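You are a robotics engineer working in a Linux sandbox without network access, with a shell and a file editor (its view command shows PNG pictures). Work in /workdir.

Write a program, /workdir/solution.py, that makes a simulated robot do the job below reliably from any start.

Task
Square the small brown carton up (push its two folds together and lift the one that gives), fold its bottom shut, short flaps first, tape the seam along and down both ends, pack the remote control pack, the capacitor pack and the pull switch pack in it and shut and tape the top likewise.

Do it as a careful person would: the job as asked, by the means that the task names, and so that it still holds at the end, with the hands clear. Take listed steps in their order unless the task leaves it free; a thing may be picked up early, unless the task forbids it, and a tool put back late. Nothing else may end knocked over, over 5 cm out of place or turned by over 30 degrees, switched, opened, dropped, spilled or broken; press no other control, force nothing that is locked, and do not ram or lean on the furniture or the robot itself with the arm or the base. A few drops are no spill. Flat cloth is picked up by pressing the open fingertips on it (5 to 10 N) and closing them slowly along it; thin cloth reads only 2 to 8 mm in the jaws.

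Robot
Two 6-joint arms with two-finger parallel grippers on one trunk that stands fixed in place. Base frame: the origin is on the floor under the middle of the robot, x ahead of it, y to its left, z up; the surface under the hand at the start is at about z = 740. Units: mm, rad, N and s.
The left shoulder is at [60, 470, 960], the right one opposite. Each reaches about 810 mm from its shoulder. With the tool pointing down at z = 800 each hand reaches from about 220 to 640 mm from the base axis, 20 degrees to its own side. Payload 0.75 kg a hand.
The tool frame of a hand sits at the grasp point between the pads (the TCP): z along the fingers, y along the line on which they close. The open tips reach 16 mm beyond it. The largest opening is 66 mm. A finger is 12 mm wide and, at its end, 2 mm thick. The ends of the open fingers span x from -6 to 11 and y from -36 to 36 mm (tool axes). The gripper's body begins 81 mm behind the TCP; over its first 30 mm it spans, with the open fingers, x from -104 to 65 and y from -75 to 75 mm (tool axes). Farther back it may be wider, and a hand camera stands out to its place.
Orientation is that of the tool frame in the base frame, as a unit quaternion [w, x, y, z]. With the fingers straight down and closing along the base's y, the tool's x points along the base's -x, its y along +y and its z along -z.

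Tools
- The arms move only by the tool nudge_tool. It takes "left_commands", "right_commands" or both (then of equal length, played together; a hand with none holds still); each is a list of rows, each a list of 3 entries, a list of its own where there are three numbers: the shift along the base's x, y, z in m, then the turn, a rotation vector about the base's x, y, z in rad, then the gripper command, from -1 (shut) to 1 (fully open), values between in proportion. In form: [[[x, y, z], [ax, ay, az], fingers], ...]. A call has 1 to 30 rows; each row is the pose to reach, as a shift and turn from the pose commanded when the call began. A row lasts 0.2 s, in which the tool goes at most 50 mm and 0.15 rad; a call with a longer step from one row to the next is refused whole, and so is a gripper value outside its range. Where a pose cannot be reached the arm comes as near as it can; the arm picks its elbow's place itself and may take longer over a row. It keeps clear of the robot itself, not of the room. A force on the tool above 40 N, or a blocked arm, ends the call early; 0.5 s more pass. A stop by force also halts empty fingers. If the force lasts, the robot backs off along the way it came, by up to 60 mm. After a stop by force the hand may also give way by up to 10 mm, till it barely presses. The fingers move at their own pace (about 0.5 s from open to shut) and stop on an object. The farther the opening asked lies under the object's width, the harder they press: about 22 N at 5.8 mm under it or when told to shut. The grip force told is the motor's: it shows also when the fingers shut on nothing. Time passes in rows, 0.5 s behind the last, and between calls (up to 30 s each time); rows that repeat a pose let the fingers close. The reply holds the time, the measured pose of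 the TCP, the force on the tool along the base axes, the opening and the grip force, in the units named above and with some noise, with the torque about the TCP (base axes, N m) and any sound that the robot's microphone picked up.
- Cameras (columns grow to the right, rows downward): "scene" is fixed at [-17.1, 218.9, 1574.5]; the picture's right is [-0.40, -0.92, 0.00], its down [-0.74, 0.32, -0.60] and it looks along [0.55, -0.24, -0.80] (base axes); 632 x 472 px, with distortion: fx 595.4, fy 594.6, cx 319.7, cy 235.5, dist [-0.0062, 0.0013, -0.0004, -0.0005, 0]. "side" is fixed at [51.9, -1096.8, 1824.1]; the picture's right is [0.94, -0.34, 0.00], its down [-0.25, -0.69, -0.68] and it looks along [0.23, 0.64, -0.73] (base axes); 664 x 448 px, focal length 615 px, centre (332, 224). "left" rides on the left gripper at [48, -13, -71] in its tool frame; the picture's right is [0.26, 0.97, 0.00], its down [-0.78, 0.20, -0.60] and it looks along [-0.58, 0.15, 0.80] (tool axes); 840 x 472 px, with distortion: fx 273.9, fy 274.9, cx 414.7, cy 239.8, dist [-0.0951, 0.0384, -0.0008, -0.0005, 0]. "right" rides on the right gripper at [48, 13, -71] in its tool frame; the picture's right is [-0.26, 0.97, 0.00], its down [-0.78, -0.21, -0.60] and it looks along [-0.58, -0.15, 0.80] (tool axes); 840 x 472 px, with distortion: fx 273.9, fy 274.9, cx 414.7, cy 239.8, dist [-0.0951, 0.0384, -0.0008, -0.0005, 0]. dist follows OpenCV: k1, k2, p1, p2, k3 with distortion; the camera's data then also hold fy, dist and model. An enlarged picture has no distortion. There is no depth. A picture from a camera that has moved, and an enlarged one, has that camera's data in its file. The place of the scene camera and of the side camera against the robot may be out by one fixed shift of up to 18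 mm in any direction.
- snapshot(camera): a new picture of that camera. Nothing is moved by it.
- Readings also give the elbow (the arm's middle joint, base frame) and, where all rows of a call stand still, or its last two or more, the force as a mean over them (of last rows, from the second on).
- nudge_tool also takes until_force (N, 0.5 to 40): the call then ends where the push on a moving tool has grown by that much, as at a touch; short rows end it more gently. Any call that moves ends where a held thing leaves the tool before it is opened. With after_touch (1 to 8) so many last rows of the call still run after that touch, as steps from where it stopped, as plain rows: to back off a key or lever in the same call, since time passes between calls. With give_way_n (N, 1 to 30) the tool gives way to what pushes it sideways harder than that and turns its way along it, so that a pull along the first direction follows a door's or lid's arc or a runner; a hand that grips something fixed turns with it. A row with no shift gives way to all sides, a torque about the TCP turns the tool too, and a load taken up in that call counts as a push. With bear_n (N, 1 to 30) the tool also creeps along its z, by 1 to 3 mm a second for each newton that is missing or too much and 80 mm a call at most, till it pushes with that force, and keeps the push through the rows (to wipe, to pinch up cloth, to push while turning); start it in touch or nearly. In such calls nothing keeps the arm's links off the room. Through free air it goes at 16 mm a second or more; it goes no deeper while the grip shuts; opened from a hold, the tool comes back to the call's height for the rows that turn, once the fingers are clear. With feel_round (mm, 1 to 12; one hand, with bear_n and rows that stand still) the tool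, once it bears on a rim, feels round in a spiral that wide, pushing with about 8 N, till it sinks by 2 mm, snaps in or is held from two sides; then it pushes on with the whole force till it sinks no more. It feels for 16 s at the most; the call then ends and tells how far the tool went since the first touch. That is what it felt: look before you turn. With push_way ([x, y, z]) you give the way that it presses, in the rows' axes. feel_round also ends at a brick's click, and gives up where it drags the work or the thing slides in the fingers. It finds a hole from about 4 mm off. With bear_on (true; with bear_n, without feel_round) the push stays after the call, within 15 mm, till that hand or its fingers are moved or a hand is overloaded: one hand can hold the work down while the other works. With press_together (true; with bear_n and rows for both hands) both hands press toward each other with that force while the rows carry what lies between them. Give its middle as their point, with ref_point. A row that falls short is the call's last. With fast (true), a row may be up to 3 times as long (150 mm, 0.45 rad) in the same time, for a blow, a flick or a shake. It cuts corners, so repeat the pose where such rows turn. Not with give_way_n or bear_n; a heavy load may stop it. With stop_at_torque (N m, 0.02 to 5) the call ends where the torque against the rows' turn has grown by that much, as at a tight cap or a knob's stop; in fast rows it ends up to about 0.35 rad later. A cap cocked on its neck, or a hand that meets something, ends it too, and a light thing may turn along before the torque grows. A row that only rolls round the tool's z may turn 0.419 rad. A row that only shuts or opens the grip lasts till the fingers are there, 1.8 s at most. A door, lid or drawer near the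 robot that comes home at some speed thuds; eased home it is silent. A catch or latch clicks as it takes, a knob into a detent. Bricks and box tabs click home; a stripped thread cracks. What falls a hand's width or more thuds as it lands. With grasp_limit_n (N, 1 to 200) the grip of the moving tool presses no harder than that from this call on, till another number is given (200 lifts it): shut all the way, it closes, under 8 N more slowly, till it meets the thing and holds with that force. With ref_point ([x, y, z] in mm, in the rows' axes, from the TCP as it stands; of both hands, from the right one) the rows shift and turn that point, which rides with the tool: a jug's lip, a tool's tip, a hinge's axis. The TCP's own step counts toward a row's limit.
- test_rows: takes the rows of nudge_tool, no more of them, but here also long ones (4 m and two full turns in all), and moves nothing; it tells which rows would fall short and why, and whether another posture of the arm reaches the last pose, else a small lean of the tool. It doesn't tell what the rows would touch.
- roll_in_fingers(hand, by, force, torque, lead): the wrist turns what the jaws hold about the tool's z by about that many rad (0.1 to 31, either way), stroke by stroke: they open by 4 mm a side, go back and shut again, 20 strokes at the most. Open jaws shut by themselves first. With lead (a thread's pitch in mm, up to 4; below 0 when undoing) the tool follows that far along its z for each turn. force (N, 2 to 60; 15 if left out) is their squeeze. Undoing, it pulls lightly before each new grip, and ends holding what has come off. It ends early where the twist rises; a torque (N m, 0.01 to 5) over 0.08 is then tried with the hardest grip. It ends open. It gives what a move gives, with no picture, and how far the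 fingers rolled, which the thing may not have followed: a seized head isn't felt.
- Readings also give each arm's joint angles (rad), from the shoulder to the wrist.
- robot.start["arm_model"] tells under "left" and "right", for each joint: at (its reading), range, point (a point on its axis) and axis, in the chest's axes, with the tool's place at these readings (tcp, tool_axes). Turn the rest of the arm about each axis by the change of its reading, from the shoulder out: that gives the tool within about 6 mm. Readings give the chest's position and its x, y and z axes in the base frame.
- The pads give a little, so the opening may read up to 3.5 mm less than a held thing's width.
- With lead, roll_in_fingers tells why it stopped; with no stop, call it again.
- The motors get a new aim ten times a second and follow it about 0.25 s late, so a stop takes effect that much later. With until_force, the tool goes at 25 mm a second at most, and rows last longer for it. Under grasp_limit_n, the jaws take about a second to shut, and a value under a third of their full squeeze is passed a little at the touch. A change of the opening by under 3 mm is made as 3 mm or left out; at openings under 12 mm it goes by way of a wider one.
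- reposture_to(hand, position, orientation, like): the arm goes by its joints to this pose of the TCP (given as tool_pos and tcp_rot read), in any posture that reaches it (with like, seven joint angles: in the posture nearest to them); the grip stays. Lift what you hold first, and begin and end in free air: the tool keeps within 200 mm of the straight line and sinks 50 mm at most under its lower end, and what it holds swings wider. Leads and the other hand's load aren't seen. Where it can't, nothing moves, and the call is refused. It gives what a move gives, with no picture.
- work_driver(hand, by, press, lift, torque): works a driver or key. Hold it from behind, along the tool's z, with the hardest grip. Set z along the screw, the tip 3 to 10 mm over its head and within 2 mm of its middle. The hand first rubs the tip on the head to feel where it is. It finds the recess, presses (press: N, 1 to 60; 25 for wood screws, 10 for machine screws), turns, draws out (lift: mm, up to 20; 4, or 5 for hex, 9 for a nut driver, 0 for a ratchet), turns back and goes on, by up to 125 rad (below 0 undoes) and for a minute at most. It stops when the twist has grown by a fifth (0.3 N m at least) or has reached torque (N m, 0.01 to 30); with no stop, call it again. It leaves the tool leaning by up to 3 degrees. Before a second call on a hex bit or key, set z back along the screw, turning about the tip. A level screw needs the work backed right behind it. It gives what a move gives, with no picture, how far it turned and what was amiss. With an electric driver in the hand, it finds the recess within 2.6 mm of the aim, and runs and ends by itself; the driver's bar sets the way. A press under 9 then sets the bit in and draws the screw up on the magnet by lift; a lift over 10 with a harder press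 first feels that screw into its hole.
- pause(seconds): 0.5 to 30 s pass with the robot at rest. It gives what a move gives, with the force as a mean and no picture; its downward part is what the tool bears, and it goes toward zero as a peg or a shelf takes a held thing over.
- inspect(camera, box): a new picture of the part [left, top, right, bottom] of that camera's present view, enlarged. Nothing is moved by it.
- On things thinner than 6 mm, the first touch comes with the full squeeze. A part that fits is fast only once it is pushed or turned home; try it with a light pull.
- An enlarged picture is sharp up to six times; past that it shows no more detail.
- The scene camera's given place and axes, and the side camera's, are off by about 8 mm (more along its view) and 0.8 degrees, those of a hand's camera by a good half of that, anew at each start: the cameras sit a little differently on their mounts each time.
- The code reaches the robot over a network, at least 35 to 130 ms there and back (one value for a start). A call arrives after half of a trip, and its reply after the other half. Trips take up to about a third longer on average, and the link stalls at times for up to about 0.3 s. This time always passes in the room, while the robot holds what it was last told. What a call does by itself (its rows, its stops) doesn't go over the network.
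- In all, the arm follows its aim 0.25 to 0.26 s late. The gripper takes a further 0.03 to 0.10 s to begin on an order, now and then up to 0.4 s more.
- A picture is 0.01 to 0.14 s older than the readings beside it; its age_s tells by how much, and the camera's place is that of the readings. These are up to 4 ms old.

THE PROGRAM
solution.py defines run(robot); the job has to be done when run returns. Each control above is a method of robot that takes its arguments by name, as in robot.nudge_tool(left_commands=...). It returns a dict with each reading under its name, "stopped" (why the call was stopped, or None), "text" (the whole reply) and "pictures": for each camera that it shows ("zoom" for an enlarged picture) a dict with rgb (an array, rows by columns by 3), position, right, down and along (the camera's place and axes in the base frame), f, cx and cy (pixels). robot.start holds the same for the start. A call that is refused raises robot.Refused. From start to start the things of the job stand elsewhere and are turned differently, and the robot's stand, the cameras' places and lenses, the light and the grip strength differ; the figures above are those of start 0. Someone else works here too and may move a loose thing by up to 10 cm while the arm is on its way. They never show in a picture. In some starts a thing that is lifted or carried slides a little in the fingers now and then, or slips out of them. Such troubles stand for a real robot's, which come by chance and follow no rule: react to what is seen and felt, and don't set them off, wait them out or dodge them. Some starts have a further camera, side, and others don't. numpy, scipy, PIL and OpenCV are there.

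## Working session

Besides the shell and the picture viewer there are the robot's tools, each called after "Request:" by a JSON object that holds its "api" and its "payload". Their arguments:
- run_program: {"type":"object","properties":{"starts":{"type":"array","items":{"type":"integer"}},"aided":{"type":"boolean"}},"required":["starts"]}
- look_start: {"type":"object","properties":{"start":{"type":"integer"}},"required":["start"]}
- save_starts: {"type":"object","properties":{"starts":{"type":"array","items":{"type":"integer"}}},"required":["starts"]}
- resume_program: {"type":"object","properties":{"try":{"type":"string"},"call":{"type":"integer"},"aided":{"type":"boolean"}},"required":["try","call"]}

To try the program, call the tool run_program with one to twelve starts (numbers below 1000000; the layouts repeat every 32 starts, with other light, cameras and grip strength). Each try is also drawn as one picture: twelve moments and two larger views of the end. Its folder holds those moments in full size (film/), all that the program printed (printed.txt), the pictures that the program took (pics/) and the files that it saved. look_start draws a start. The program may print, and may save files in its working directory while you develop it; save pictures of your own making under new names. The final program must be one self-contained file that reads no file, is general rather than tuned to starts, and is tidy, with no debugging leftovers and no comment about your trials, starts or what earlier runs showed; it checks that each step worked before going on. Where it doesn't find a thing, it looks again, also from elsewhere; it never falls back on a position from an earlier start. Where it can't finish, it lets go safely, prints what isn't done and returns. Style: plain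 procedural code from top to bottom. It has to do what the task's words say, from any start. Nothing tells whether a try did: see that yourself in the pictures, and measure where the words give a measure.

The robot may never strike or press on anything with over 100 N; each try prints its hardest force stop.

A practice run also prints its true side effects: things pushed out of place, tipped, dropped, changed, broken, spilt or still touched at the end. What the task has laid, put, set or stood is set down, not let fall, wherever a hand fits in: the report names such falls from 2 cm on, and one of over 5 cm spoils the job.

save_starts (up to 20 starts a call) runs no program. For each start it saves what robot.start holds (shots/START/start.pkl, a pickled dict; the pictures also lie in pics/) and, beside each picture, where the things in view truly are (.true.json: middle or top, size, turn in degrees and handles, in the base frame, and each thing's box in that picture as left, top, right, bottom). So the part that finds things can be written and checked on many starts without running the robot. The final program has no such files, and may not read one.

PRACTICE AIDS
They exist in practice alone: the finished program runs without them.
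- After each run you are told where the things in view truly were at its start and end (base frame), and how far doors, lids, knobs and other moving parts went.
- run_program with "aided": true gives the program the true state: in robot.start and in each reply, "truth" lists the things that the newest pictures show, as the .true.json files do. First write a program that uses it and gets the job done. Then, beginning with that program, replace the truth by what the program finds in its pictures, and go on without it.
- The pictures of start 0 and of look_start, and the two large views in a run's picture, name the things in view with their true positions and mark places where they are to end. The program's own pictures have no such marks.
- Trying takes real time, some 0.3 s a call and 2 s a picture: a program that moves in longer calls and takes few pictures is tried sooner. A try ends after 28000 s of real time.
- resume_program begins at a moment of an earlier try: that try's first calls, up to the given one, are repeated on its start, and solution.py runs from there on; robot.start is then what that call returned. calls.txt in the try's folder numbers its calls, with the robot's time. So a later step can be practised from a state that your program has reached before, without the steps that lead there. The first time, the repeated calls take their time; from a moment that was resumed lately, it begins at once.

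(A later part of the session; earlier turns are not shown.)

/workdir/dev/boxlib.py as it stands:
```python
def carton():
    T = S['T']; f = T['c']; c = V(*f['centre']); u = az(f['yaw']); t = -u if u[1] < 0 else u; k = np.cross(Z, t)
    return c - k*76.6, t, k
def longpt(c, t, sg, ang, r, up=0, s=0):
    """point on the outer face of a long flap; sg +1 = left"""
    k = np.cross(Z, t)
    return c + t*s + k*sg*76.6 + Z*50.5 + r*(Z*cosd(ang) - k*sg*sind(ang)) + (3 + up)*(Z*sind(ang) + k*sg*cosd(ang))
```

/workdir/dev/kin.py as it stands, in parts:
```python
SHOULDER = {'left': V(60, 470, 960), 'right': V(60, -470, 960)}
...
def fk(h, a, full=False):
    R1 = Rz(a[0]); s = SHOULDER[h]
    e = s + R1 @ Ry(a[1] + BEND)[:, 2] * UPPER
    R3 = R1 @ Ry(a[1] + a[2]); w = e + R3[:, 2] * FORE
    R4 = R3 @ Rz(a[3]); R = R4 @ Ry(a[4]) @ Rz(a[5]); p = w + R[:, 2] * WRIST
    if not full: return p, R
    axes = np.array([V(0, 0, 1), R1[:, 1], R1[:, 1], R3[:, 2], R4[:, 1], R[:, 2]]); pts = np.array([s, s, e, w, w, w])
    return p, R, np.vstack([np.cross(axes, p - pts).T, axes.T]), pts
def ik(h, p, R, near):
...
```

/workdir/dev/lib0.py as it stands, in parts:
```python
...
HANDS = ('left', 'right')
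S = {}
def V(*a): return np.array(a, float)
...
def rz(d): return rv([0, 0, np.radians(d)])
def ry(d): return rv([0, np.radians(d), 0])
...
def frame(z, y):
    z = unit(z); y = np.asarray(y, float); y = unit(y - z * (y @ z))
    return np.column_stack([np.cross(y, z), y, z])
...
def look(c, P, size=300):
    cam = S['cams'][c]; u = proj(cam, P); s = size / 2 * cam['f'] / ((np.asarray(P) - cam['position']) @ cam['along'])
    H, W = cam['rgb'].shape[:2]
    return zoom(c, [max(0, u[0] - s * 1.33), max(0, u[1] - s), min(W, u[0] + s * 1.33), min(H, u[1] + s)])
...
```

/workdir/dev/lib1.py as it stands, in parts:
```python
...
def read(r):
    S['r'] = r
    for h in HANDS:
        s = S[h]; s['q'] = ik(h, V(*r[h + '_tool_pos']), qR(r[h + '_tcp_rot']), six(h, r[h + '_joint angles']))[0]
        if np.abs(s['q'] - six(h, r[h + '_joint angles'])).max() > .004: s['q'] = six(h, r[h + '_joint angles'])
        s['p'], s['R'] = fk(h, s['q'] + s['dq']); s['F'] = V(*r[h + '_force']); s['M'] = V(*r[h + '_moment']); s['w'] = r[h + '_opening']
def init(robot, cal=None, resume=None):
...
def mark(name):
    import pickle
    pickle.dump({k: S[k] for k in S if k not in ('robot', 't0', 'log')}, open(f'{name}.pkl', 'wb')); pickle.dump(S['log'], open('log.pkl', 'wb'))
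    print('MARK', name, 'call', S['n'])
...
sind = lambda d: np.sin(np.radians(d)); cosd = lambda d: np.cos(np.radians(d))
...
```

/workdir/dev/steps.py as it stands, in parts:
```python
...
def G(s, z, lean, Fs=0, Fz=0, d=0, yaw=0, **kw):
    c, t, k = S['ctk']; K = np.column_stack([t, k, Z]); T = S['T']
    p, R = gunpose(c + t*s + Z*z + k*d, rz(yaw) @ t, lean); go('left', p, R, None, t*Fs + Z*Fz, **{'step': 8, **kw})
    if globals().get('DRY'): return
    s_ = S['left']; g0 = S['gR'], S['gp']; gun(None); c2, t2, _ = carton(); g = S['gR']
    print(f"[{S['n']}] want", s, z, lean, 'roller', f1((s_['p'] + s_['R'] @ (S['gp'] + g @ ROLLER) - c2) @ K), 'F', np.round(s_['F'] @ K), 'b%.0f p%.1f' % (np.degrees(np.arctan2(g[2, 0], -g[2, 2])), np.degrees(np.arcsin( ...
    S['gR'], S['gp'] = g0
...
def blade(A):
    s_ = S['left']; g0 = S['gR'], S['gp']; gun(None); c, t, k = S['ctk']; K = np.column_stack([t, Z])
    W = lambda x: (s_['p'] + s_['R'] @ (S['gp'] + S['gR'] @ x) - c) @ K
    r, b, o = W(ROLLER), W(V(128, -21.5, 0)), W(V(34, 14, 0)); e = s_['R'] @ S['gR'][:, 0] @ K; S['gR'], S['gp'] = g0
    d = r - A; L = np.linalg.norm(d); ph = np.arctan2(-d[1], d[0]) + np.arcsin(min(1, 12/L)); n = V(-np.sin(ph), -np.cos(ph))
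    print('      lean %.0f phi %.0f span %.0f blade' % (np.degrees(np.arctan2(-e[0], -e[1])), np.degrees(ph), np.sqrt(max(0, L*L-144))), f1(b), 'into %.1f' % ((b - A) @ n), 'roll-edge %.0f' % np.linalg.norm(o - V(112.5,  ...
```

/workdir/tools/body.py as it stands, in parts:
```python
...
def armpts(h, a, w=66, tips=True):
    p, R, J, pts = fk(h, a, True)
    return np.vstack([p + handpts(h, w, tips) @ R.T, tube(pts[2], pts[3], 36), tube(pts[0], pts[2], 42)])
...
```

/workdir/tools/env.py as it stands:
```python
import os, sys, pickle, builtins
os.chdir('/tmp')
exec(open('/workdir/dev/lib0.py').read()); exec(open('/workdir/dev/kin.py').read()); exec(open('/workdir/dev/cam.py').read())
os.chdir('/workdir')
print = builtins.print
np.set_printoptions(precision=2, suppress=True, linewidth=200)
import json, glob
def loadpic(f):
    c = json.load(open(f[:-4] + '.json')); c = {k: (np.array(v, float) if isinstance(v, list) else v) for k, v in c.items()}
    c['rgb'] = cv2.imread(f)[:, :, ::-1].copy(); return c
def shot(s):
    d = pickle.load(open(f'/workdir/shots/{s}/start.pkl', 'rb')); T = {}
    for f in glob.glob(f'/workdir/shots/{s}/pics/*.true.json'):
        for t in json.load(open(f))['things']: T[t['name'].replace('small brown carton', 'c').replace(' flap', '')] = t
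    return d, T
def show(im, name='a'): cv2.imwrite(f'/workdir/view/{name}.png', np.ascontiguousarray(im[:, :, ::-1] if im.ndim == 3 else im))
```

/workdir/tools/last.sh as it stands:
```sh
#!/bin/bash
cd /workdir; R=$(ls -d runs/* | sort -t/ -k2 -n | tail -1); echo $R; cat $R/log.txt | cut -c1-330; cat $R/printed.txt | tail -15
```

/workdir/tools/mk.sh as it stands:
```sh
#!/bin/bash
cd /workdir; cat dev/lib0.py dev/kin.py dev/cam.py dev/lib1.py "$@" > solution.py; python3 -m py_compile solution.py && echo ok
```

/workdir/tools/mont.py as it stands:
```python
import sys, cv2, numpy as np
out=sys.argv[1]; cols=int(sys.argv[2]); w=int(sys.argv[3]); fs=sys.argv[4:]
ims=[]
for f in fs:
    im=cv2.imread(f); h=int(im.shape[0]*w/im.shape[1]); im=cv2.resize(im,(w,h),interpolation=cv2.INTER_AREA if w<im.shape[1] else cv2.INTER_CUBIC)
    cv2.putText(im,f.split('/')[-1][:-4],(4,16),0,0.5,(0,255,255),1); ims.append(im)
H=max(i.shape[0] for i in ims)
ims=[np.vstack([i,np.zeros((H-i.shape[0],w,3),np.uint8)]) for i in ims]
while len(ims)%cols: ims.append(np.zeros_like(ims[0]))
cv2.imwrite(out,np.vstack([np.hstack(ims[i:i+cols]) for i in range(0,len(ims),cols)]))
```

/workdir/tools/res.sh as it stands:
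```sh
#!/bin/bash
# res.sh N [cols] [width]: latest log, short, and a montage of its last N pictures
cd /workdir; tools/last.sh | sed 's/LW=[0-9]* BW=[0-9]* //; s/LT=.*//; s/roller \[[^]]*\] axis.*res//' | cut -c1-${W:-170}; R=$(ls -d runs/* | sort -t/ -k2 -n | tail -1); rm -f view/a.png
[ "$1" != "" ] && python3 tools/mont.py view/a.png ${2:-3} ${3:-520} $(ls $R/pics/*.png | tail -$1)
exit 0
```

Request:
{"api": "resume_program", "payload": {"try": "049_start24", "call": 127, "aided": true}}

```text
start 24: the program ran to its end; ended at 287 s after 15 calls; force stops 0; side effects: spares carton back bottom is still touched; spares carton front bottom is still touched; tape gun is still touched; picture: runs/050_start24/film.png
truly, at the start (base frame, mm): small brown carton middle [378.0, 115.0, 742.0], turned -90.0 degrees; remote control pack middle [573.0, -40.0, 755.0], turned -91.0 degrees; small brown carton inside top [333.0, 115.0, 818.0], turned -90.0 degrees; capacitor pack middle [573.0, -215.0, 759.0], turned -88.0 degrees; pull switch pack middle [483.0, -225.0, 757.0], turned -91.0 degrees; small brown carton left bottom flap middle [293.0, 150.0, 748.0], turned to 0.0 degrees (shut 90.0, open 0.0); small brown carton left wall middle [378.0, 150.0, 748.0], turned to 2.0 degrees (shut 90.0, open 0.0); small brown carton front bottom flap middle [289.0, 115.0, 742.0], turned to 0.0 degrees (shut 90.0, open 0.0); small brown carton back bottom flap middle [289.0, -35.0, 751.0], turned to 0.0 degrees (shut 90.0, open 0.0); small brown carton right bottom flap middle [293.0, -70.0, 744.0], turned to -0.0 degrees (shut 90.0, open 0.0); small brown carton back wall middle [378.0, -35.0, 751.0], turned to 178.0 degrees (shut 90.0, open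 0.0); small brown carton left top flap middle [463.0, 150.0, 748.0], turned to 0.0 degrees (shut 90.0, open 0.0); small brown carton right wall middle [378.0, -70.0, 744.0], turned to 2.0 degrees (shut 90.0, open 0.0); small brown carton front top flap middle [467.0, 115.0, 742.0], turned to 0.0 degrees (shut 90.0, open 0.0); small brown carton back top flap middle [467.0, -35.0, 751.0], turned to 0.0 degrees (shut 90.0, open 0.0); small brown carton right top flap middle [463.0, -70.0, 744.0], turned to -0.0 degrees (shut 90.0, open 0.0)
truly, at the end (base frame, mm): small brown carton middle [281.0, 76.0, 866.0], turned -134.0 degrees; remote control pack middle [573.0, -40.0, 755.0], turned -91.0 degrees; small brown carton inside top [336.0, 22.0, 911.0], turned -134.0 degrees; capacitor pack middle [573.0, -215.0, 759.0], turned -88.0 degrees; pull switch pack middle [483.0, -225.0, 757.0], turned -91.0 degrees; small brown carton right bottom flap middle [284.0, -30.0, 913.0], turned to 89.8 degrees (shut 90.0, open 0.0); small brown carton right wall middle [258.0, -58.0, 866.0], turned to 90.6 degrees (shut 90.0, open 0.0); red tape gun middle [503.0, 190.0, 1028.0], turned -135.0 degrees; small brown carton back bottom flap middle [365.0, -4.0, 917.0], turned to 90.0 degrees (shut 90.0, open 0.0); small brown carton front bottom flap middle [308.0, 49.0, 917.0], turned to 90.1 degrees (shut 90.0, open 0.0); small brown carton back wall middle [392.0, -30.0, 866.0], turned to 89.4 degrees (shut 90.0, open 0.0); small brown carton right top flap middle [258.0, -57.0, 782.0], turned to -0.0 degrees (shut 90.0, open 0.0); small brown carton left bottom flap middle [388.0, 75.0, 913.0], turned to 89.8 degrees (shut 90.0, open 0.0); small brown carton back top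 flap middle [392.0, -30.0, 778.0], turned to 0.2 degrees (shut 90.0, open 0.0); small brown carton front top flap middle [281.0, 75.0, 778.0], turned to 1.0 degrees (shut 90.0, open 0.0); small brown carton left wall middle [414.0, 103.0, 866.0], turned to 90.6 degrees (shut 90.0, open 0.0)
truly, parts that move: small brown carton left bottom flap turns from 90 (shut) to 0 (open) degrees: 0 at the start, 0 to 89.8 on the way, 89.8 at the end; small brown carton left wall turns from 90 (shut) to 0 (open) degrees: 2 at the start, 2 to 90.6 on the way, 90.6 at the end; small brown carton front bottom flap turns from 90 (shut) to 0 (open) degrees: 0 at the start, 0 to 90.1 on the way, 90.1 at the end; small brown carton back bottom flap turns from 90 (shut) to 0 (open) degrees: 0 at the start, 0 to 90 on the way, 90 at the end; small brown carton right bottom flap turns from 90 (shut) to 0 (open) degrees: -0 at the start, -0 to 89.8 on the way, 89.8 at the end; small brown carton back wall turns from 90 (shut) to 0 (open) degrees: 178 at the start, 89.4 to 178 on the way, 89.4 at the end; small brown carton left top flap turns from 90 (shut) to 0 (open) degrees: 0 at the start, 0 to 0 on the way, -0 at the end; small brown carton right wall turns from 90 (shut) to 0 (open) degrees: 2 at the start, 2 to 90.6 on the way, 90.6 at the end
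```

```bash
cd /workdir; tools/res.sh 2 2 640
```

```text
runs/050_start24
[128] want 134 33 54 roller [135.7, 3.3, 26.4] F [-4.  6. -4.] b45 p0.2 e-50 w 22.0 box [0.7, 0.7, 0.0] 0 FB 90 []
[129] want 136 5 54 roller [135.7, 3.3, 0.4] F [ 0. -1. -2.] b45 p0.5 e-50 w 22.0 box [0.7, 0.7, 0.0] 0 FB 90 []
      lean 52 phi 70 span 36 blade [129.6, 27.9] into -15.3 roll-edge 92
[130] want 136 0 40 roller [136.8, 4.9, -8.4] F [ 4. -8. -4.] b45 p0.7 e-50 w 22.0 box [0.7, 0.7, 0.0] 0 FB 90 []
      lean 39 phi 72 span 44 blade [124.4, 16.7] into -7.2 roll-edge 73
[131] want 136 0 38 roller [136.4, 3.3, -8.2] F [ 3. -7. -5.] b46 p0.4 e-50 w 22.0 box [0.7, 0.7, 0.0] 0 FB 90 []
      lean 36 phi 72 span 44 blade [123.6, 16.5] into -6.5 roll-edge 71
[132] want 136 0 34 roller [139.2, 5.2, -7.2] F [ 3. -6. -4.] b45 p0.5 e-50 w 22.0 box [0.7, 0.7, 0.0] 0 FB 90 []
      lean 31 phi 69 span 45 blade [125.5, 16.3] into -7.2 roll-edge 70
[133] want 137 0 30 roller [143.2, 3.5, -4.2] F [ 4. -7. -3.] b45 p0.3 e-50 w 22.0 box [0.7, 0.7, 0.0] 0 FB 90 []
      lean 26 phi 62 span 45 blade [129.5, 18.2] into -9.6 roll-edge 71
[134] want 138 0 24 roller [148.4, 3.8, -2.1] F [ 2.  6. -5.] b45 p0.1 e-51 w 22.0 box [0.7, 0.7, 0.0] 0 FB 90 []
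      lean 20 phi 55 span 47 blade [133.0, 18.3] into -10.2 roll-edge 70
[135] want 138 0 18 roller [155.8, 6.7, 1.0] F [ 4.  6. -3.] b46 p0.4 e-50 w 22.0 box [0.7, 0.7, 0.0] 0 FB 90 []
      lean 13 phi 47 span 51 blade [139.2, 18.9] into -11.7 roll-edge 69
[137] want 160 20 30 roller [161.9, 1.5, 16.9] F [-2.  6. -4.] b47 p-0.3 e-50 w 22.0 box [0.7, 0.7, 0.0] 0 FB 90 []
      lean 29 phi 28 span 50 blade [145.4, 39.5] into -23.8 roll-edge 98
[138] want 180 20 30 roller [184.6, 0.3, 16.8] F [-3.  7. -6.] b47 p0.3 e-50 w 22.0 box [0.7, 0.7, 0.0] 0 FB 90 []
      lean 28 phi 20 span 73 blade [168.0, 39.2] into -27.3 roll-edge 110
[139] want 190 20 30 roller [193.2, 1.7, 15.8] F [-4.  6. -6.] b47 p0.3 e-50 w 22.0 box [0.7, 0.7, 0.0] 0 FB 90 []
      lean 28 phi 18 span 82 blade [176.6, 38.2] into -27.9 roll-edge 115
[140] want 200 20 30 roller [200.7, 0.1, 16.9] F [-4.  6. -6.] b47 p-0.1 e-50 w 22.0 box [0.7, 0.7, 0.0] 0 FB 90 []
      lean 29 phi 16 span 89 blade [184.2, 39.5] into -28.9 roll-edge 121
   TEXT ['heard: snap']
[141] want 210 20 30 roller [211.3, 0.6, 16.9] F [-5.  6. -6.] b46 p-0.0 e-50 w 22.0 box [0.7, 0.7, 0.0] 0 FB 90 []
      lean 29 phi 14 span 100 blade [194.9, 39.5] into -29.6 roll-edge 129
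MARK f call 142
```

View /workdir/view/a.png

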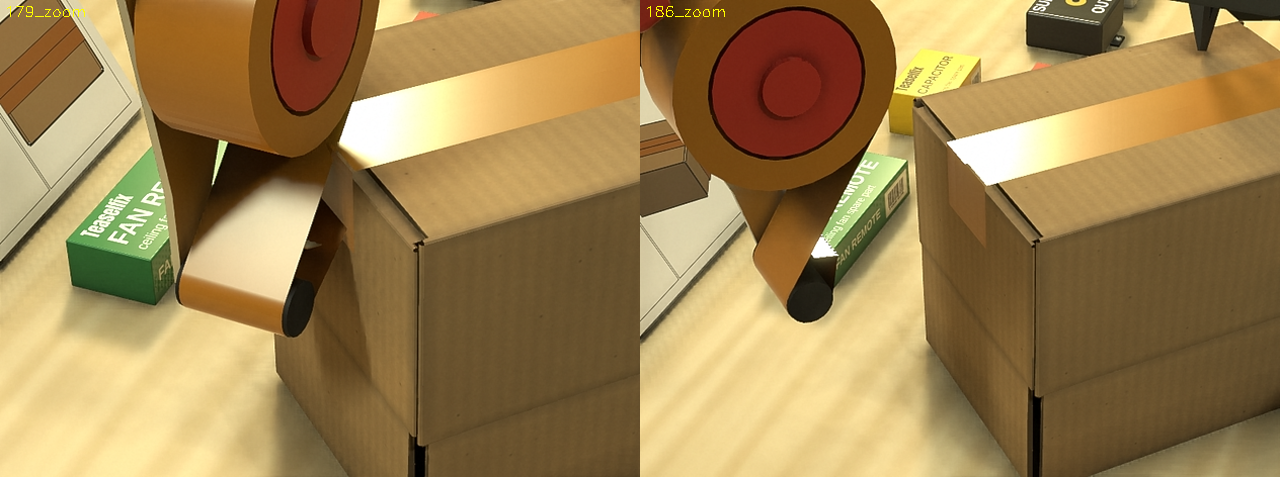

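```bash
cd /workdir
cat > dev/e29.py <<'EOF'
def run(robot):
    init(robot, resume='/workdir/runs/049_start24/e.pkl'); T = S['T']
    c, t, k = S['ctk']; A = V(112.5, 20)
    G(126, 24, 54, -6); blade(A)
    for s, z, l in ((126, 24, 44), (126, 24, 38), (126, 24, 32), (128, 24, 26), (130, 24, 20), (132, 24, 12)):
        G(s, z, l, -5); blade(A)
        if 'snap' in S['r']['text']: break
    look('scene', c + t*113 + Z*10, 200)
    G(160, 30, 30); G(170, 60, 30)
    look('scene', c + t*113 + Z*10, 260)
    mark('f')
EOF
tools/mk.sh dev/gunlib.py dev/boxlib.py dev/steps.py dev/e29.py
```

```text
ok
```

Request:
{"api": "resume_program", "payload": {"try": "049_start24", "call": 127, "aided": true}}

```text
start 24: the program ran to its end; ended at 277 s after 7 calls; force stops 0; side effects: spares carton back bottom is still touched; spares carton front bottom is still touched; tape gun is still touched; picture: runs/051_start24/film.png
truly, at the start (base frame, mm): small brown carton middle [378.0, 115.0, 742.0], turned -90.0 degrees; remote control pack middle [573.0, -40.0, 755.0], turned -91.0 degrees; small brown carton inside top [333.0, 115.0, 818.0], turned -90.0 degrees; capacitor pack middle [573.0, -215.0, 759.0], turned -88.0 degrees; pull switch pack middle [483.0, -225.0, 757.0], turned -91.0 degrees; small brown carton left bottom flap middle [293.0, 150.0, 748.0], turned to 0.0 degrees (shut 90.0, open 0.0); small brown carton left wall middle [378.0, 150.0, 748.0], turned to 2.0 degrees (shut 90.0, open 0.0); small brown carton front bottom flap middle [289.0, 115.0, 742.0], turned to 0.0 degrees (shut 90.0, open 0.0); small brown carton back bottom flap middle [289.0, -35.0, 751.0], turned to 0.0 degrees (shut 90.0, open 0.0); small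 brown carton right bottom flap middle [293.0, -70.0, 744.0], turned to -0.0 degrees (shut 90.0, open 0.0); small brown carton back wall middle [378.0, -35.0, 751.0], turned to 178.0 degrees (shut 90.0, open 0.0); small brown carton left top flap middle [463.0, 150.0, 748.0], turned to 0.0 degrees (shut 90.0, open 0.0); small brown carton right wall middle [378.0, -70.0, 744.0], turned to 2.0 degrees (shut 90.0, open 0.0); small brown carton front top flap middle [467.0, 115.0, 742.0], turned to 0.0 degrees (shut 90.0, open 0.0); small brown carton back top flap middle [467.0, -35.0, 751.0], turned to 0.0 degrees (shut 90.0, open 0.0); small brown carton right top flap middle [463.0, -70.0, 744.0], turned to -0.0 degrees (shut 90.0, open 0.0)
truly, at the end (base frame, mm): small brown carton middle [280.0, 76.0, 866.0], turned -134.0 degrees; remote control pack middle [573.0, -40.0, 755.0], turned -91.0 degrees; small brown carton inside top [335.0, 22.0, 911.0], turned -134.0 degrees; capacitor pack middle [573.0, -215.0, 759.0], turned -88.0 degrees; pull switch pack middle [483.0, -225.0, 757.0], turned -91.0 degrees; small brown carton right bottom flap middle [284.0, -30.0, 913.0], turned to 89.8 degrees (shut 90.0, open 0.0); small brown carton right wall middle [258.0, -58.0, 866.0], turned to 90.6 degrees (shut 90.0, open 0.0); red tape gun middle [476.0, 161.0, 1065.0], turned -136.0 degrees; small brown carton back bottom flap middle [364.0, -3.0, 917.0], turned to 90.0 degrees (shut 90.0, open 0.0); small brown carton front bottom flap middle [307.0, 49.0, 917.0], turned to 90.1 degrees (shut 90.0, open 0.0); small brown carton back wall middle [391.0, -30.0, 866.0], turned to 89.4 degrees (shut 90.0, open 0.0); small brown carton right top flap middle [258.0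, -57.0, 782.0], turned to -0.0 degrees (shut 90.0, open 0.0); small brown carton left bottom flap middle [387.0, 76.0, 913.0], turned to 89.8 degrees (shut 90.0, open 0.0); small brown carton back top flap middle [391.0, -30.0, 778.0], turned to -0.2 degrees (shut 90.0, open 0.0); small brown carton front top flap middle [280.0, 75.0, 778.0], turned to 1.2 degrees (shut 90.0, open 0.0); small brown carton left wall middle [413.0, 103.0, 866.0], turned to 90.6 degrees (shut 90.0, open 0.0)
truly, parts that move: small brown carton left bottom flap turns from 90 (shut) to 0 (open) degrees: 0 at the start, 0 to 89.8 on the way, 89.8 at the end; small brown carton left wall turns from 90 (shut) to 0 (open) degrees: 2 at the start, 2 to 90.6 on the way, 90.6 at the end; small brown carton front bottom flap turns from 90 (shut) to 0 (open) degrees: 0 at the start, 0 to 90.1 on the way, 90.1 at the end; small brown carton back bottom flap turns from 90 (shut) to 0 (open) degrees: 0 at the start, 0 to 90 on the way, 90 at the end; small brown carton right bottom flap turns from 90 (shut) to 0 (open) degrees: -0 at the start, -0 to 89.8 on the way, 89.8 at the end; small brown carton back wall turns from 90 (shut) to 0 (open) degrees: 178 at the start, 89.4 to 178 on the way, 89.4 at the end; small brown carton left top flap turns from 90 (shut) to 0 (open) degrees: 0 at the start, 0 to 0 on the way, 0 at the end; small brown carton right wall turns from 90 (shut) to 0 (open) degrees: 2 at the start, 2 to 90.6 on the way, 90.6 at the end
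```

```bash
cd /workdir; tools/res.sh 2 2 640
```

```text
runs/051_start24
[128] want 126 24 54 roller [123.6, 5.0, 20.5] F [ 6. -0. -1.] b45 p0.5 e-50 w 22.0 box [0.7, 0.7, 0.0] 0 FB 90 []
      lean 53 phi 88 span 0 blade [117.9, 48.1] into -6.5 roll-edge 99
   TEXT ['heard: rip']
[129] want 126 24 44 roller [124.4, 6.7, 15.8] F [ 8. -8. -5.] b45 p1.0 e-50 w 22.0 box [0.0, 0.0, 0.0] 0 FB 90 []
      lean 43 phi 92 span 4 blade [113.2, 41.9] into 0.1 roll-edge 90
   TEXT ['heard: snap']
[130] want 126 24 38 roller [126.5, 6.0, 16.1] F [ 7. -7. -4.] b44 p1.3 e-51 w 22.0 box [0.0, 1.4, 0.0] 0 FB 90 []
      lean 37 phi 71 span 8 blade [112.5, 40.8] into -6.7 roll-edge 88
[132] want 160 30 30 roller [162.9, 0.5, 20.7] F [ 0. -1. -7.] b46 p0.9 e-50 w 22.0 box [0.0, 1.4, 0.0] 0 FB 90 []
[133] want 170 60 30 roller [173.4, 0.8, 52.7] F [-2.  6. -7.] b46 p0.8 e-50 w 22.0 box [0.0, 1.4, 0.0] 0 FB 90 []
MARK f call 134
```

View /workdir/view/a.png

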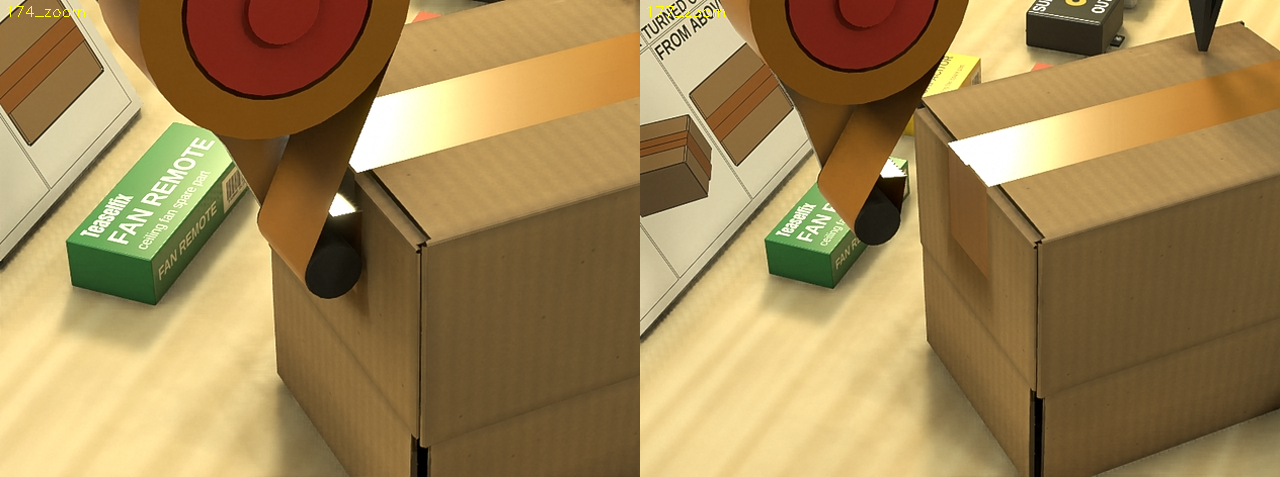

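```bash
cd /workdir
cat > /tmp/t.py <<'EOF'
exec(open('/workdir/tools/env.py').read())
for s in range(25):
    d, T = shot(s); o = f"{s:2d} c{T['c']['centre'][:2]} y{T['c']['yaw']:.0f} |"
    for n in ('remote control pack', 'capacitor pack', 'pull switch pack'):
        if n not in T: o += ' ? |'; continue
        c = V(*T[n]['centre']); best = []
        for h in HANDS:
            w = c + V(0, 0, 215) - SHOULDER[h]; best.append(np.linalg.norm(w))
        o += f" {int(c[0])},{int(c[1])} y{T[n]['yaw']:.0f} D{best[0]:.0f}/{best[1]:.0f} |"
    print(o)
print({k: v for k, v in T['remote control pack'].items()}); print(list(T))
EOF
python3 /tmp/t.py
```

```text
 0 c[415.0, 64.0] y-75 | 645,-129 y-82 D837/677 | 635,-303 y-115 D964/599 | 533,-262 y-92 D872/517 |
 1 c[330.0, 6.0] y-69 | 558,-69 y-88 D734/639 | 569,-229 y-74 D865/563 | 455,-309 y-99 D874/427 |Traceback (most recent call last):
  File "/tmp/t.py", line 3, in <module>
    d, T = shot(s); o = f"{s:2d} c{T['c']['centre'][:2]} y{T['c']['yaw']:.0f} |"
                                   ~^^^^^
KeyError: 'c'
```

```bash
cd /workdir; sed -i "s/d, T = shot(s); o = f\"{s:2d} c{T\['c'\]\['centre'\]\[:2\]} y{T\['c'\]\['yaw'\]:.0f} |\"/d, T = shot(s); o = f\"{s:2d} c{T['c']['centre'][:2]} y{T['c']['yaw']:.0f} |\" if 'c' in T else f'{s} ? |'/" /tmp/t.py; python3 /tmp/t.py
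```

```text
 0 c[415.0, 64.0] y-75 | 645,-129 y-82 D837/677 | 635,-303 y-115 D964/599 | 533,-262 y-92 D872/517 |
 1 c[330.0, 6.0] y-69 | 558,-69 y-88 D734/639 | 569,-229 y-74 D865/563 | 455,-309 y-99 D874/427 |
2 ? | 560,-170 y-112 D812/583 | 584,-300 y-99 D931/551 | 496,-300 y-83 D885/468 |
 3 c[393.0, 56.0] y-94 | 608,-99 y-98 D790/662 | 630,-277 y-101 D940/602 | 512,-262 y-91 D860/498 |
 4 c[413.0, 74.0] y-87 | 602,-57 y-100 D756/681 | 609,-261 y-67 D914/588 | 466,-301 y-80 D871/440 |
 5 c[325.0, 88.0] y-89 | 506,-50 y-89 D685/613 | 541,-272 y-97 D884/520 | 444,-271 y-91 D835/433 |
 6 c[320.0, 8.0] y-109 | 526,-18 y-98 D675/649 | 533,-184 y-85 D807/553 | 440,-215 y-111 D783/458 |
 7 c[332.0, 122.0] y-79 | 564,16 y-88 D678/700 | 598,-169 y-100 D835/617 | 490,-164 y-102 D766/528 |
 8 c[417.0, 63.0] y-98 | 571,-67 y-87 D741/651 | 565,-237 y-79 D869/556 | 446,-291 y-82 D853/426 |
9 ? | 562,-74 y-103 D740/639 | 568,-217 y-89 D855/568 | 481,-212 y-90 D802/494 |
10 c[329.0, 128.0] y-81 | 557,46 y-95 D653/716 | 559,-139 y-79 D787/599 | 468,-195 y-74 D780/492 |
11 c[413.0, 215.0] y-91 | 607,70 y-99 D678/769 | 608,-130 y-96 D813/645 | 509,-156 y-96 D770/548 |
12 c[414.0, 132.0] y-106 | 558,-71 y-90 D735/638 | 596,-249 y-61 D897/580 | 483,-245 y-115 D831/479 |
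13 c[429.0, 34.0] y-107 | 582,-145 y-66 D807/615 | 600,-299 y-84 D940/567 | 522,-299 y-90 D897/493 |
14 ? | 494,-55 y-92 D681/601 | 550,-231 y-118 D855/545 | 453,-231 y-88 D804/460 |
15 ? | 569,-154 y-94 D805/599 | 589,-354 y-107 D979/542 | 507,-351 y-84 D935/463 |
16 c[346.0, 141.0] y-90 | 588,17 y-82 D696/718 | 578,-189 y-88 D838/589 | 507,-141 y-91 D757/555 |
17 ? | 599,-56 y-77 D753/680 | 602,-240 y-60 D893/589 | 476,-211 y-94 D798/490 |
18 c[389.0, 55.0] y-90 | 618,-110 y-73 D805/664 | 628,-284 y-92 D944/598 | 560,-266 y-87 D890/540 |
19 c[432.0, 70.0] y-120 | 653,-92 y-109 D817/703 | 623,-253 y-83 D916/604 | 515,-290 y-105 D886/489 |
20 ? | 623,60 y-91 D697/773 | 623,-115 y-88 D812/666 | 533,-125 y-91 D760/586 |
21 c[396.0, 124.0] y-98 | 629,-77 y-84 D789/692 | 625,-253 y-76 D918/605 | 506,-250 y-81 D847/497 |
22 ? | 583,-15 y-80 D713/693 | 584,-211 y-82 D859/585 | 470,-260 y-70 D837/461 |
23 c[420.0, 36.0] y-103 | 575,-154 y-91 D809/604 | 573,-318 y-89 D940/535 | 469,-361 y-107 D926/423 |
24 c[378.0, 115.0] y-90 | 573,-40 y-91 D723/669 | 573,-215 y-88 D856/573 | 483,-225 y-91 D814/489 |
{'name': 'remote control pack', 'centre': [573.0, -40.0, 755.0], 'size': [125.0, 50.0, 30.0], 'yaw': -91.0, 'tilt': 0, 'foot_top_z': [740.0, 770.0], 'box': [294, 216, 314, 250]}
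['c', 'remote control pack', 'c inside', 'capacitor pack', 'pull switch pack', 'c left bottom', 'c left wall', 'c front bottom', 'c back bottom', 'c right bottom', 'c back wall', 'c left top', 'c right wall', 'c front top', 'c back top', 'c right top']
```

View /workdir/view/scenes0.png

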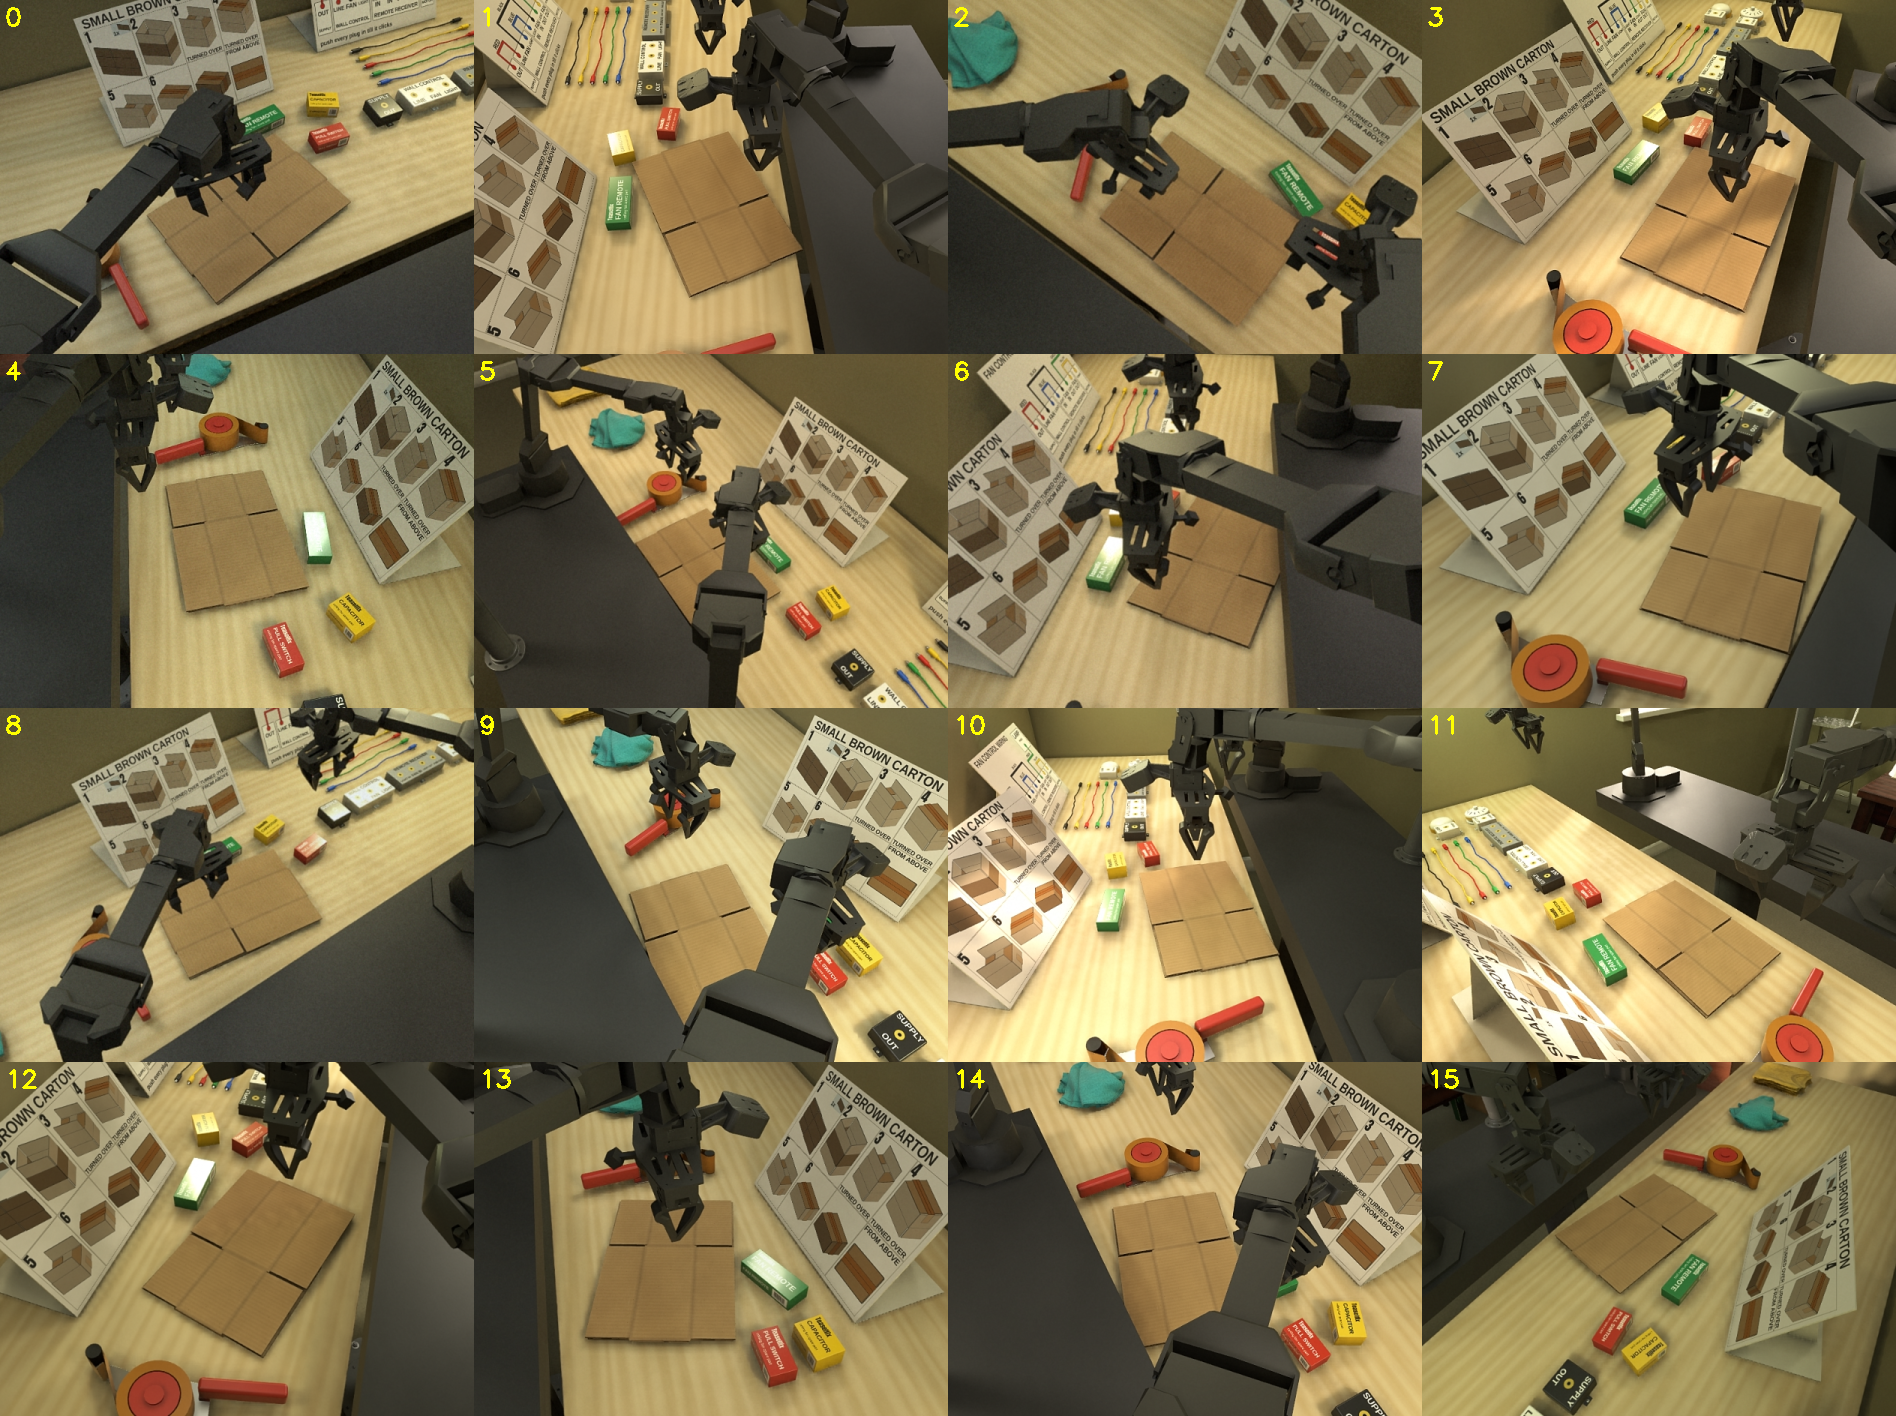

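```bash
cd /workdir
cat tools/body.py; cat > /tmp/t.py <<'EOF'
exec(open('/workdir/tools/env.py').read()); exec(open('/workdir/tools/body.py').read()); exec(open('/workdir/dev/lib1.py').read())
def clamp(h, xy, psi, a, sw, d=0):
    sg = 1 if h == 'left' else -1; M = rz(psi - 90) @ ry(a); o, t, w = M.T
    zc = 740 + 78*abs(cosd(a)) + (127*sind(a) if a > 0 else -54*sind(a))
    z = -sg*t*cosd(sw) - o*sind(sw); R = frame(z, np.cross(z, -o))
    return V(*xy, zc) + t*sg*(113.3 + d) + o*22 + w*14 - R @ V(0, 0, 16), R
for xy in ((350, 20), (400, -20)):
  for h in HANDS:
    for flip in (0, 1):
        seq = [(44, 90, -28), (67, 90, -25), (90, 90, -20), (90, 60, -12), (90, 30, -5), (90, 0, 0), (90, -30, 10), (90, -60, 22), (90, -90, 30), (67, -90, 35), (44, -90, 40)]
        p, R = clamp(h, xy, *seq[5]); a, D = ik(h, p, R, np.zeros(6))
        if (a[4] < 0) != flip: a = a + V(0, 0, 0, np.pi, -2*a[4], np.pi)
        a[[3, 5]] = (a[[3, 5]] + np.pi) % (2*np.pi) - np.pi; out = {}
        for idx in (range(5, 11), range(5, -1, -1)):
            b = a
            for i in idx:
                b, D = ik(h, *clamp(h, xy, *seq[i]), b); q = armpts(h, b, 56, False); w = fk(h, b, True)[3][3]
                out[i] = f"{np.degrees(b[3]):.0f},{np.degrees(b[4]):.0f},{np.degrees(b[5]):.0f} t{q[:,2].min()-740:.0f}" + (f" w{w[0]:.0f}/{w[2]:.0f}" if w[0] < 220 else '') + (f' D{D:.0f}' if D > 550 else '')
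        print(xy, h, flip, ' | '.join(out[i] for i in range(11)))
EOF
python3 /tmp/t.py
```

```text
from scipy.spatial import cKDTree
def boxpts(lo, hi, d=12):
    ax = [np.linspace(a, b, max(2, int(np.ceil((b-a)/d))+1)) for a, b in zip(lo, hi)]
    g = np.stack(np.meshgrid(*ax, indexing='ij'), -1).reshape(-1, 3)
    return g[np.any((np.abs(g-lo) < 1e-6) | (np.abs(g-hi) < 1e-6), 1)]
def handpts(h, w, tips=True):
    sg = 1 if h == 'right' else -1
    P = [boxpts(V(-40,-77,-105), V(15,77,-75)), boxpts(V(-40,-35,-200), V(25,35,-105)), boxpts(V(-115,-22,-140), V(-65,22,-95)), boxpts(V(-70,-18,-150), V(-40,18,-120)), boxpts(V(42,13*sg-8,-84), V(58,13*sg+8,-66))]
    for z in np.linspace(16 if tips else -5, -70, 9):
        f = min(1, (16-z)/73)
        for s in (-1, 1):
            P.append([[x, s*(w/2+y), z] for x in np.linspace(-5.5-26*f, 5.5+12.5*f, 3) for y in (6*f, 2.3+31*f)])
    return np.vstack(P)
def tube(a, b, r):
    d = unit(b-a); e1 = unit(np.cross(d, V(.1,.2,1))); e2 = np.cross(d, e1)
    return np.array([a+(b-a)*t+r*(np.cos(p)*e1+np.sin(p)*e2) for t in np.linspace(0,1,12) for p in np.arange(8)*np.pi/4])
def armpts(h, a, w=66, tips=True):
    p, R, J, pts = fk(h, a, True)
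    return np.vstack([p + handpts(h, w, tips) @ R.T, tube(pts[2], pts[3], 36), tube(pts[0], pts[2], 42)])
GUNPTS = np.vstack([boxpts(V(-154,-27,-15), V(-24,-6,15)), [[34+54*np.cos(p), 14+54*np.sin(p), z] for p in np.arange(24)*np.pi/12 for z in (-29,0,24)], [[141+12*np.cos(p), -47.5+12*np.sin(p), z] for p in np.arange(8)*np.pi/4 for z in (-29,0,24)], [[e, n, -29] for e, n in ((-40,-35),(-40,25),(20,-40),(80,-45),(110,-10))]])
def gap(A, B): return cKDTree(A).query(B)[0].min()
def boxdist(P, c, R, half):
    d = np.abs((P-c) @ R) - half
    return (np.linalg.norm(np.maximum(d, 0), axis=1) + np.minimum(d.max(1), 0)).min()
(350, 20) left 0 -57,97,-63 t56 D575 | -71,73,-48 t48 | -103,62,-27 t35 | -114,69,9 t49 | -114,79,43 t50 | -111,85,76 t15 | -99,81,97 t52 | -90,68,117 t90 | -103,51,153 t67 | -66,64,132 t76 | -47,85,123 t83
(350, 20) left 1 123,-97,-243 t56 D575 | 109,-73,-228 t48 | 77,-62,-207 t35 | 66,-69,-171 t49 | 66,-79,-137 t50 | 69,-85,-104 t15 | 81,-81,-83 t52 | 90,-68,-63 t90 | 77,-51,-27 t67 | 114,-64,-48 t76 | 133,-85,-57 t83
(350, 20) right 0 220,42,-17 t56 w141/946 | 155,46,9 t48 | 107,59,29 t35 | 119,66,-8 t49 | 120,76,-42 t50 | 116,82,-74 t15 | 104,78,-95 t52 | 94,65,-114 t90 | 107,48,-150 t67 | 161,33,-171 t76 | 238,28,-213 t83 w140/955
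(350, 20) right 1 40,-42,163 t56 w141/946 | -25,-46,189 t48 | -73,-59,209 t35 | -61,-66,172 t49 | -60,-76,138 t50 | -64,-82,106 t15 | -76,-78,85 t52 | -86,-65,66 t90 | -73,-48,30 t67 | -19,-33,9 t76 | 58,-28,-33 t83 w140/955
(400, -20) left 0 -60,106,-80 t56 D638 | -69,76,-59 t48 | -100,59,-36 t35 | -113,65,1 t49 | -115,74,35 t50 | -112,80,67 t15 | -100,78,87 t52 | -88,67,107 t90 | -97,49,142 t67 | -63,67,122 t76 | -48,99,106 t83 D603
(400, -20) left 1 120,-106,-260 t56 D638 | 111,-76,-239 t48 | 80,-59,-216 t35 | 67,-65,-179 t49 | 65,-74,-145 t50 | 68,-80,-113 t15 | 80,-78,-93 t52 | 92,-67,-73 t90 | 83,-49,-38 t67 | 117,-67,-58 t76 | 132,-99,-74 t83 D603
(400, -20) right 0 202,41,-9 t56 w191/946 | 139,47,16 t48 | 97,62,34 t35 | 108,68,-2 t49 | 110,78,-36 t50 | 107,83,-69 t15 | 95,81,-89 t52 | 85,70,-110 t90 | 95,52,-145 t67 | 142,35,-163 t76 | 217,26,-201 t83 w190/955
(400, -20) right 1 22,-41,171 t56 w191/946 | -41,-47,196 t48 | -83,-62,214 t35 | -72,-68,178 t49 | -70,-78,144 t50 | -73,-83,111 t15 | -85,-81,91 t52 | -95,-70,70 t90 | -85,-52,35 t67 | -38,-35,17 t76 | 37,-26,-21 t83 w190/955
```

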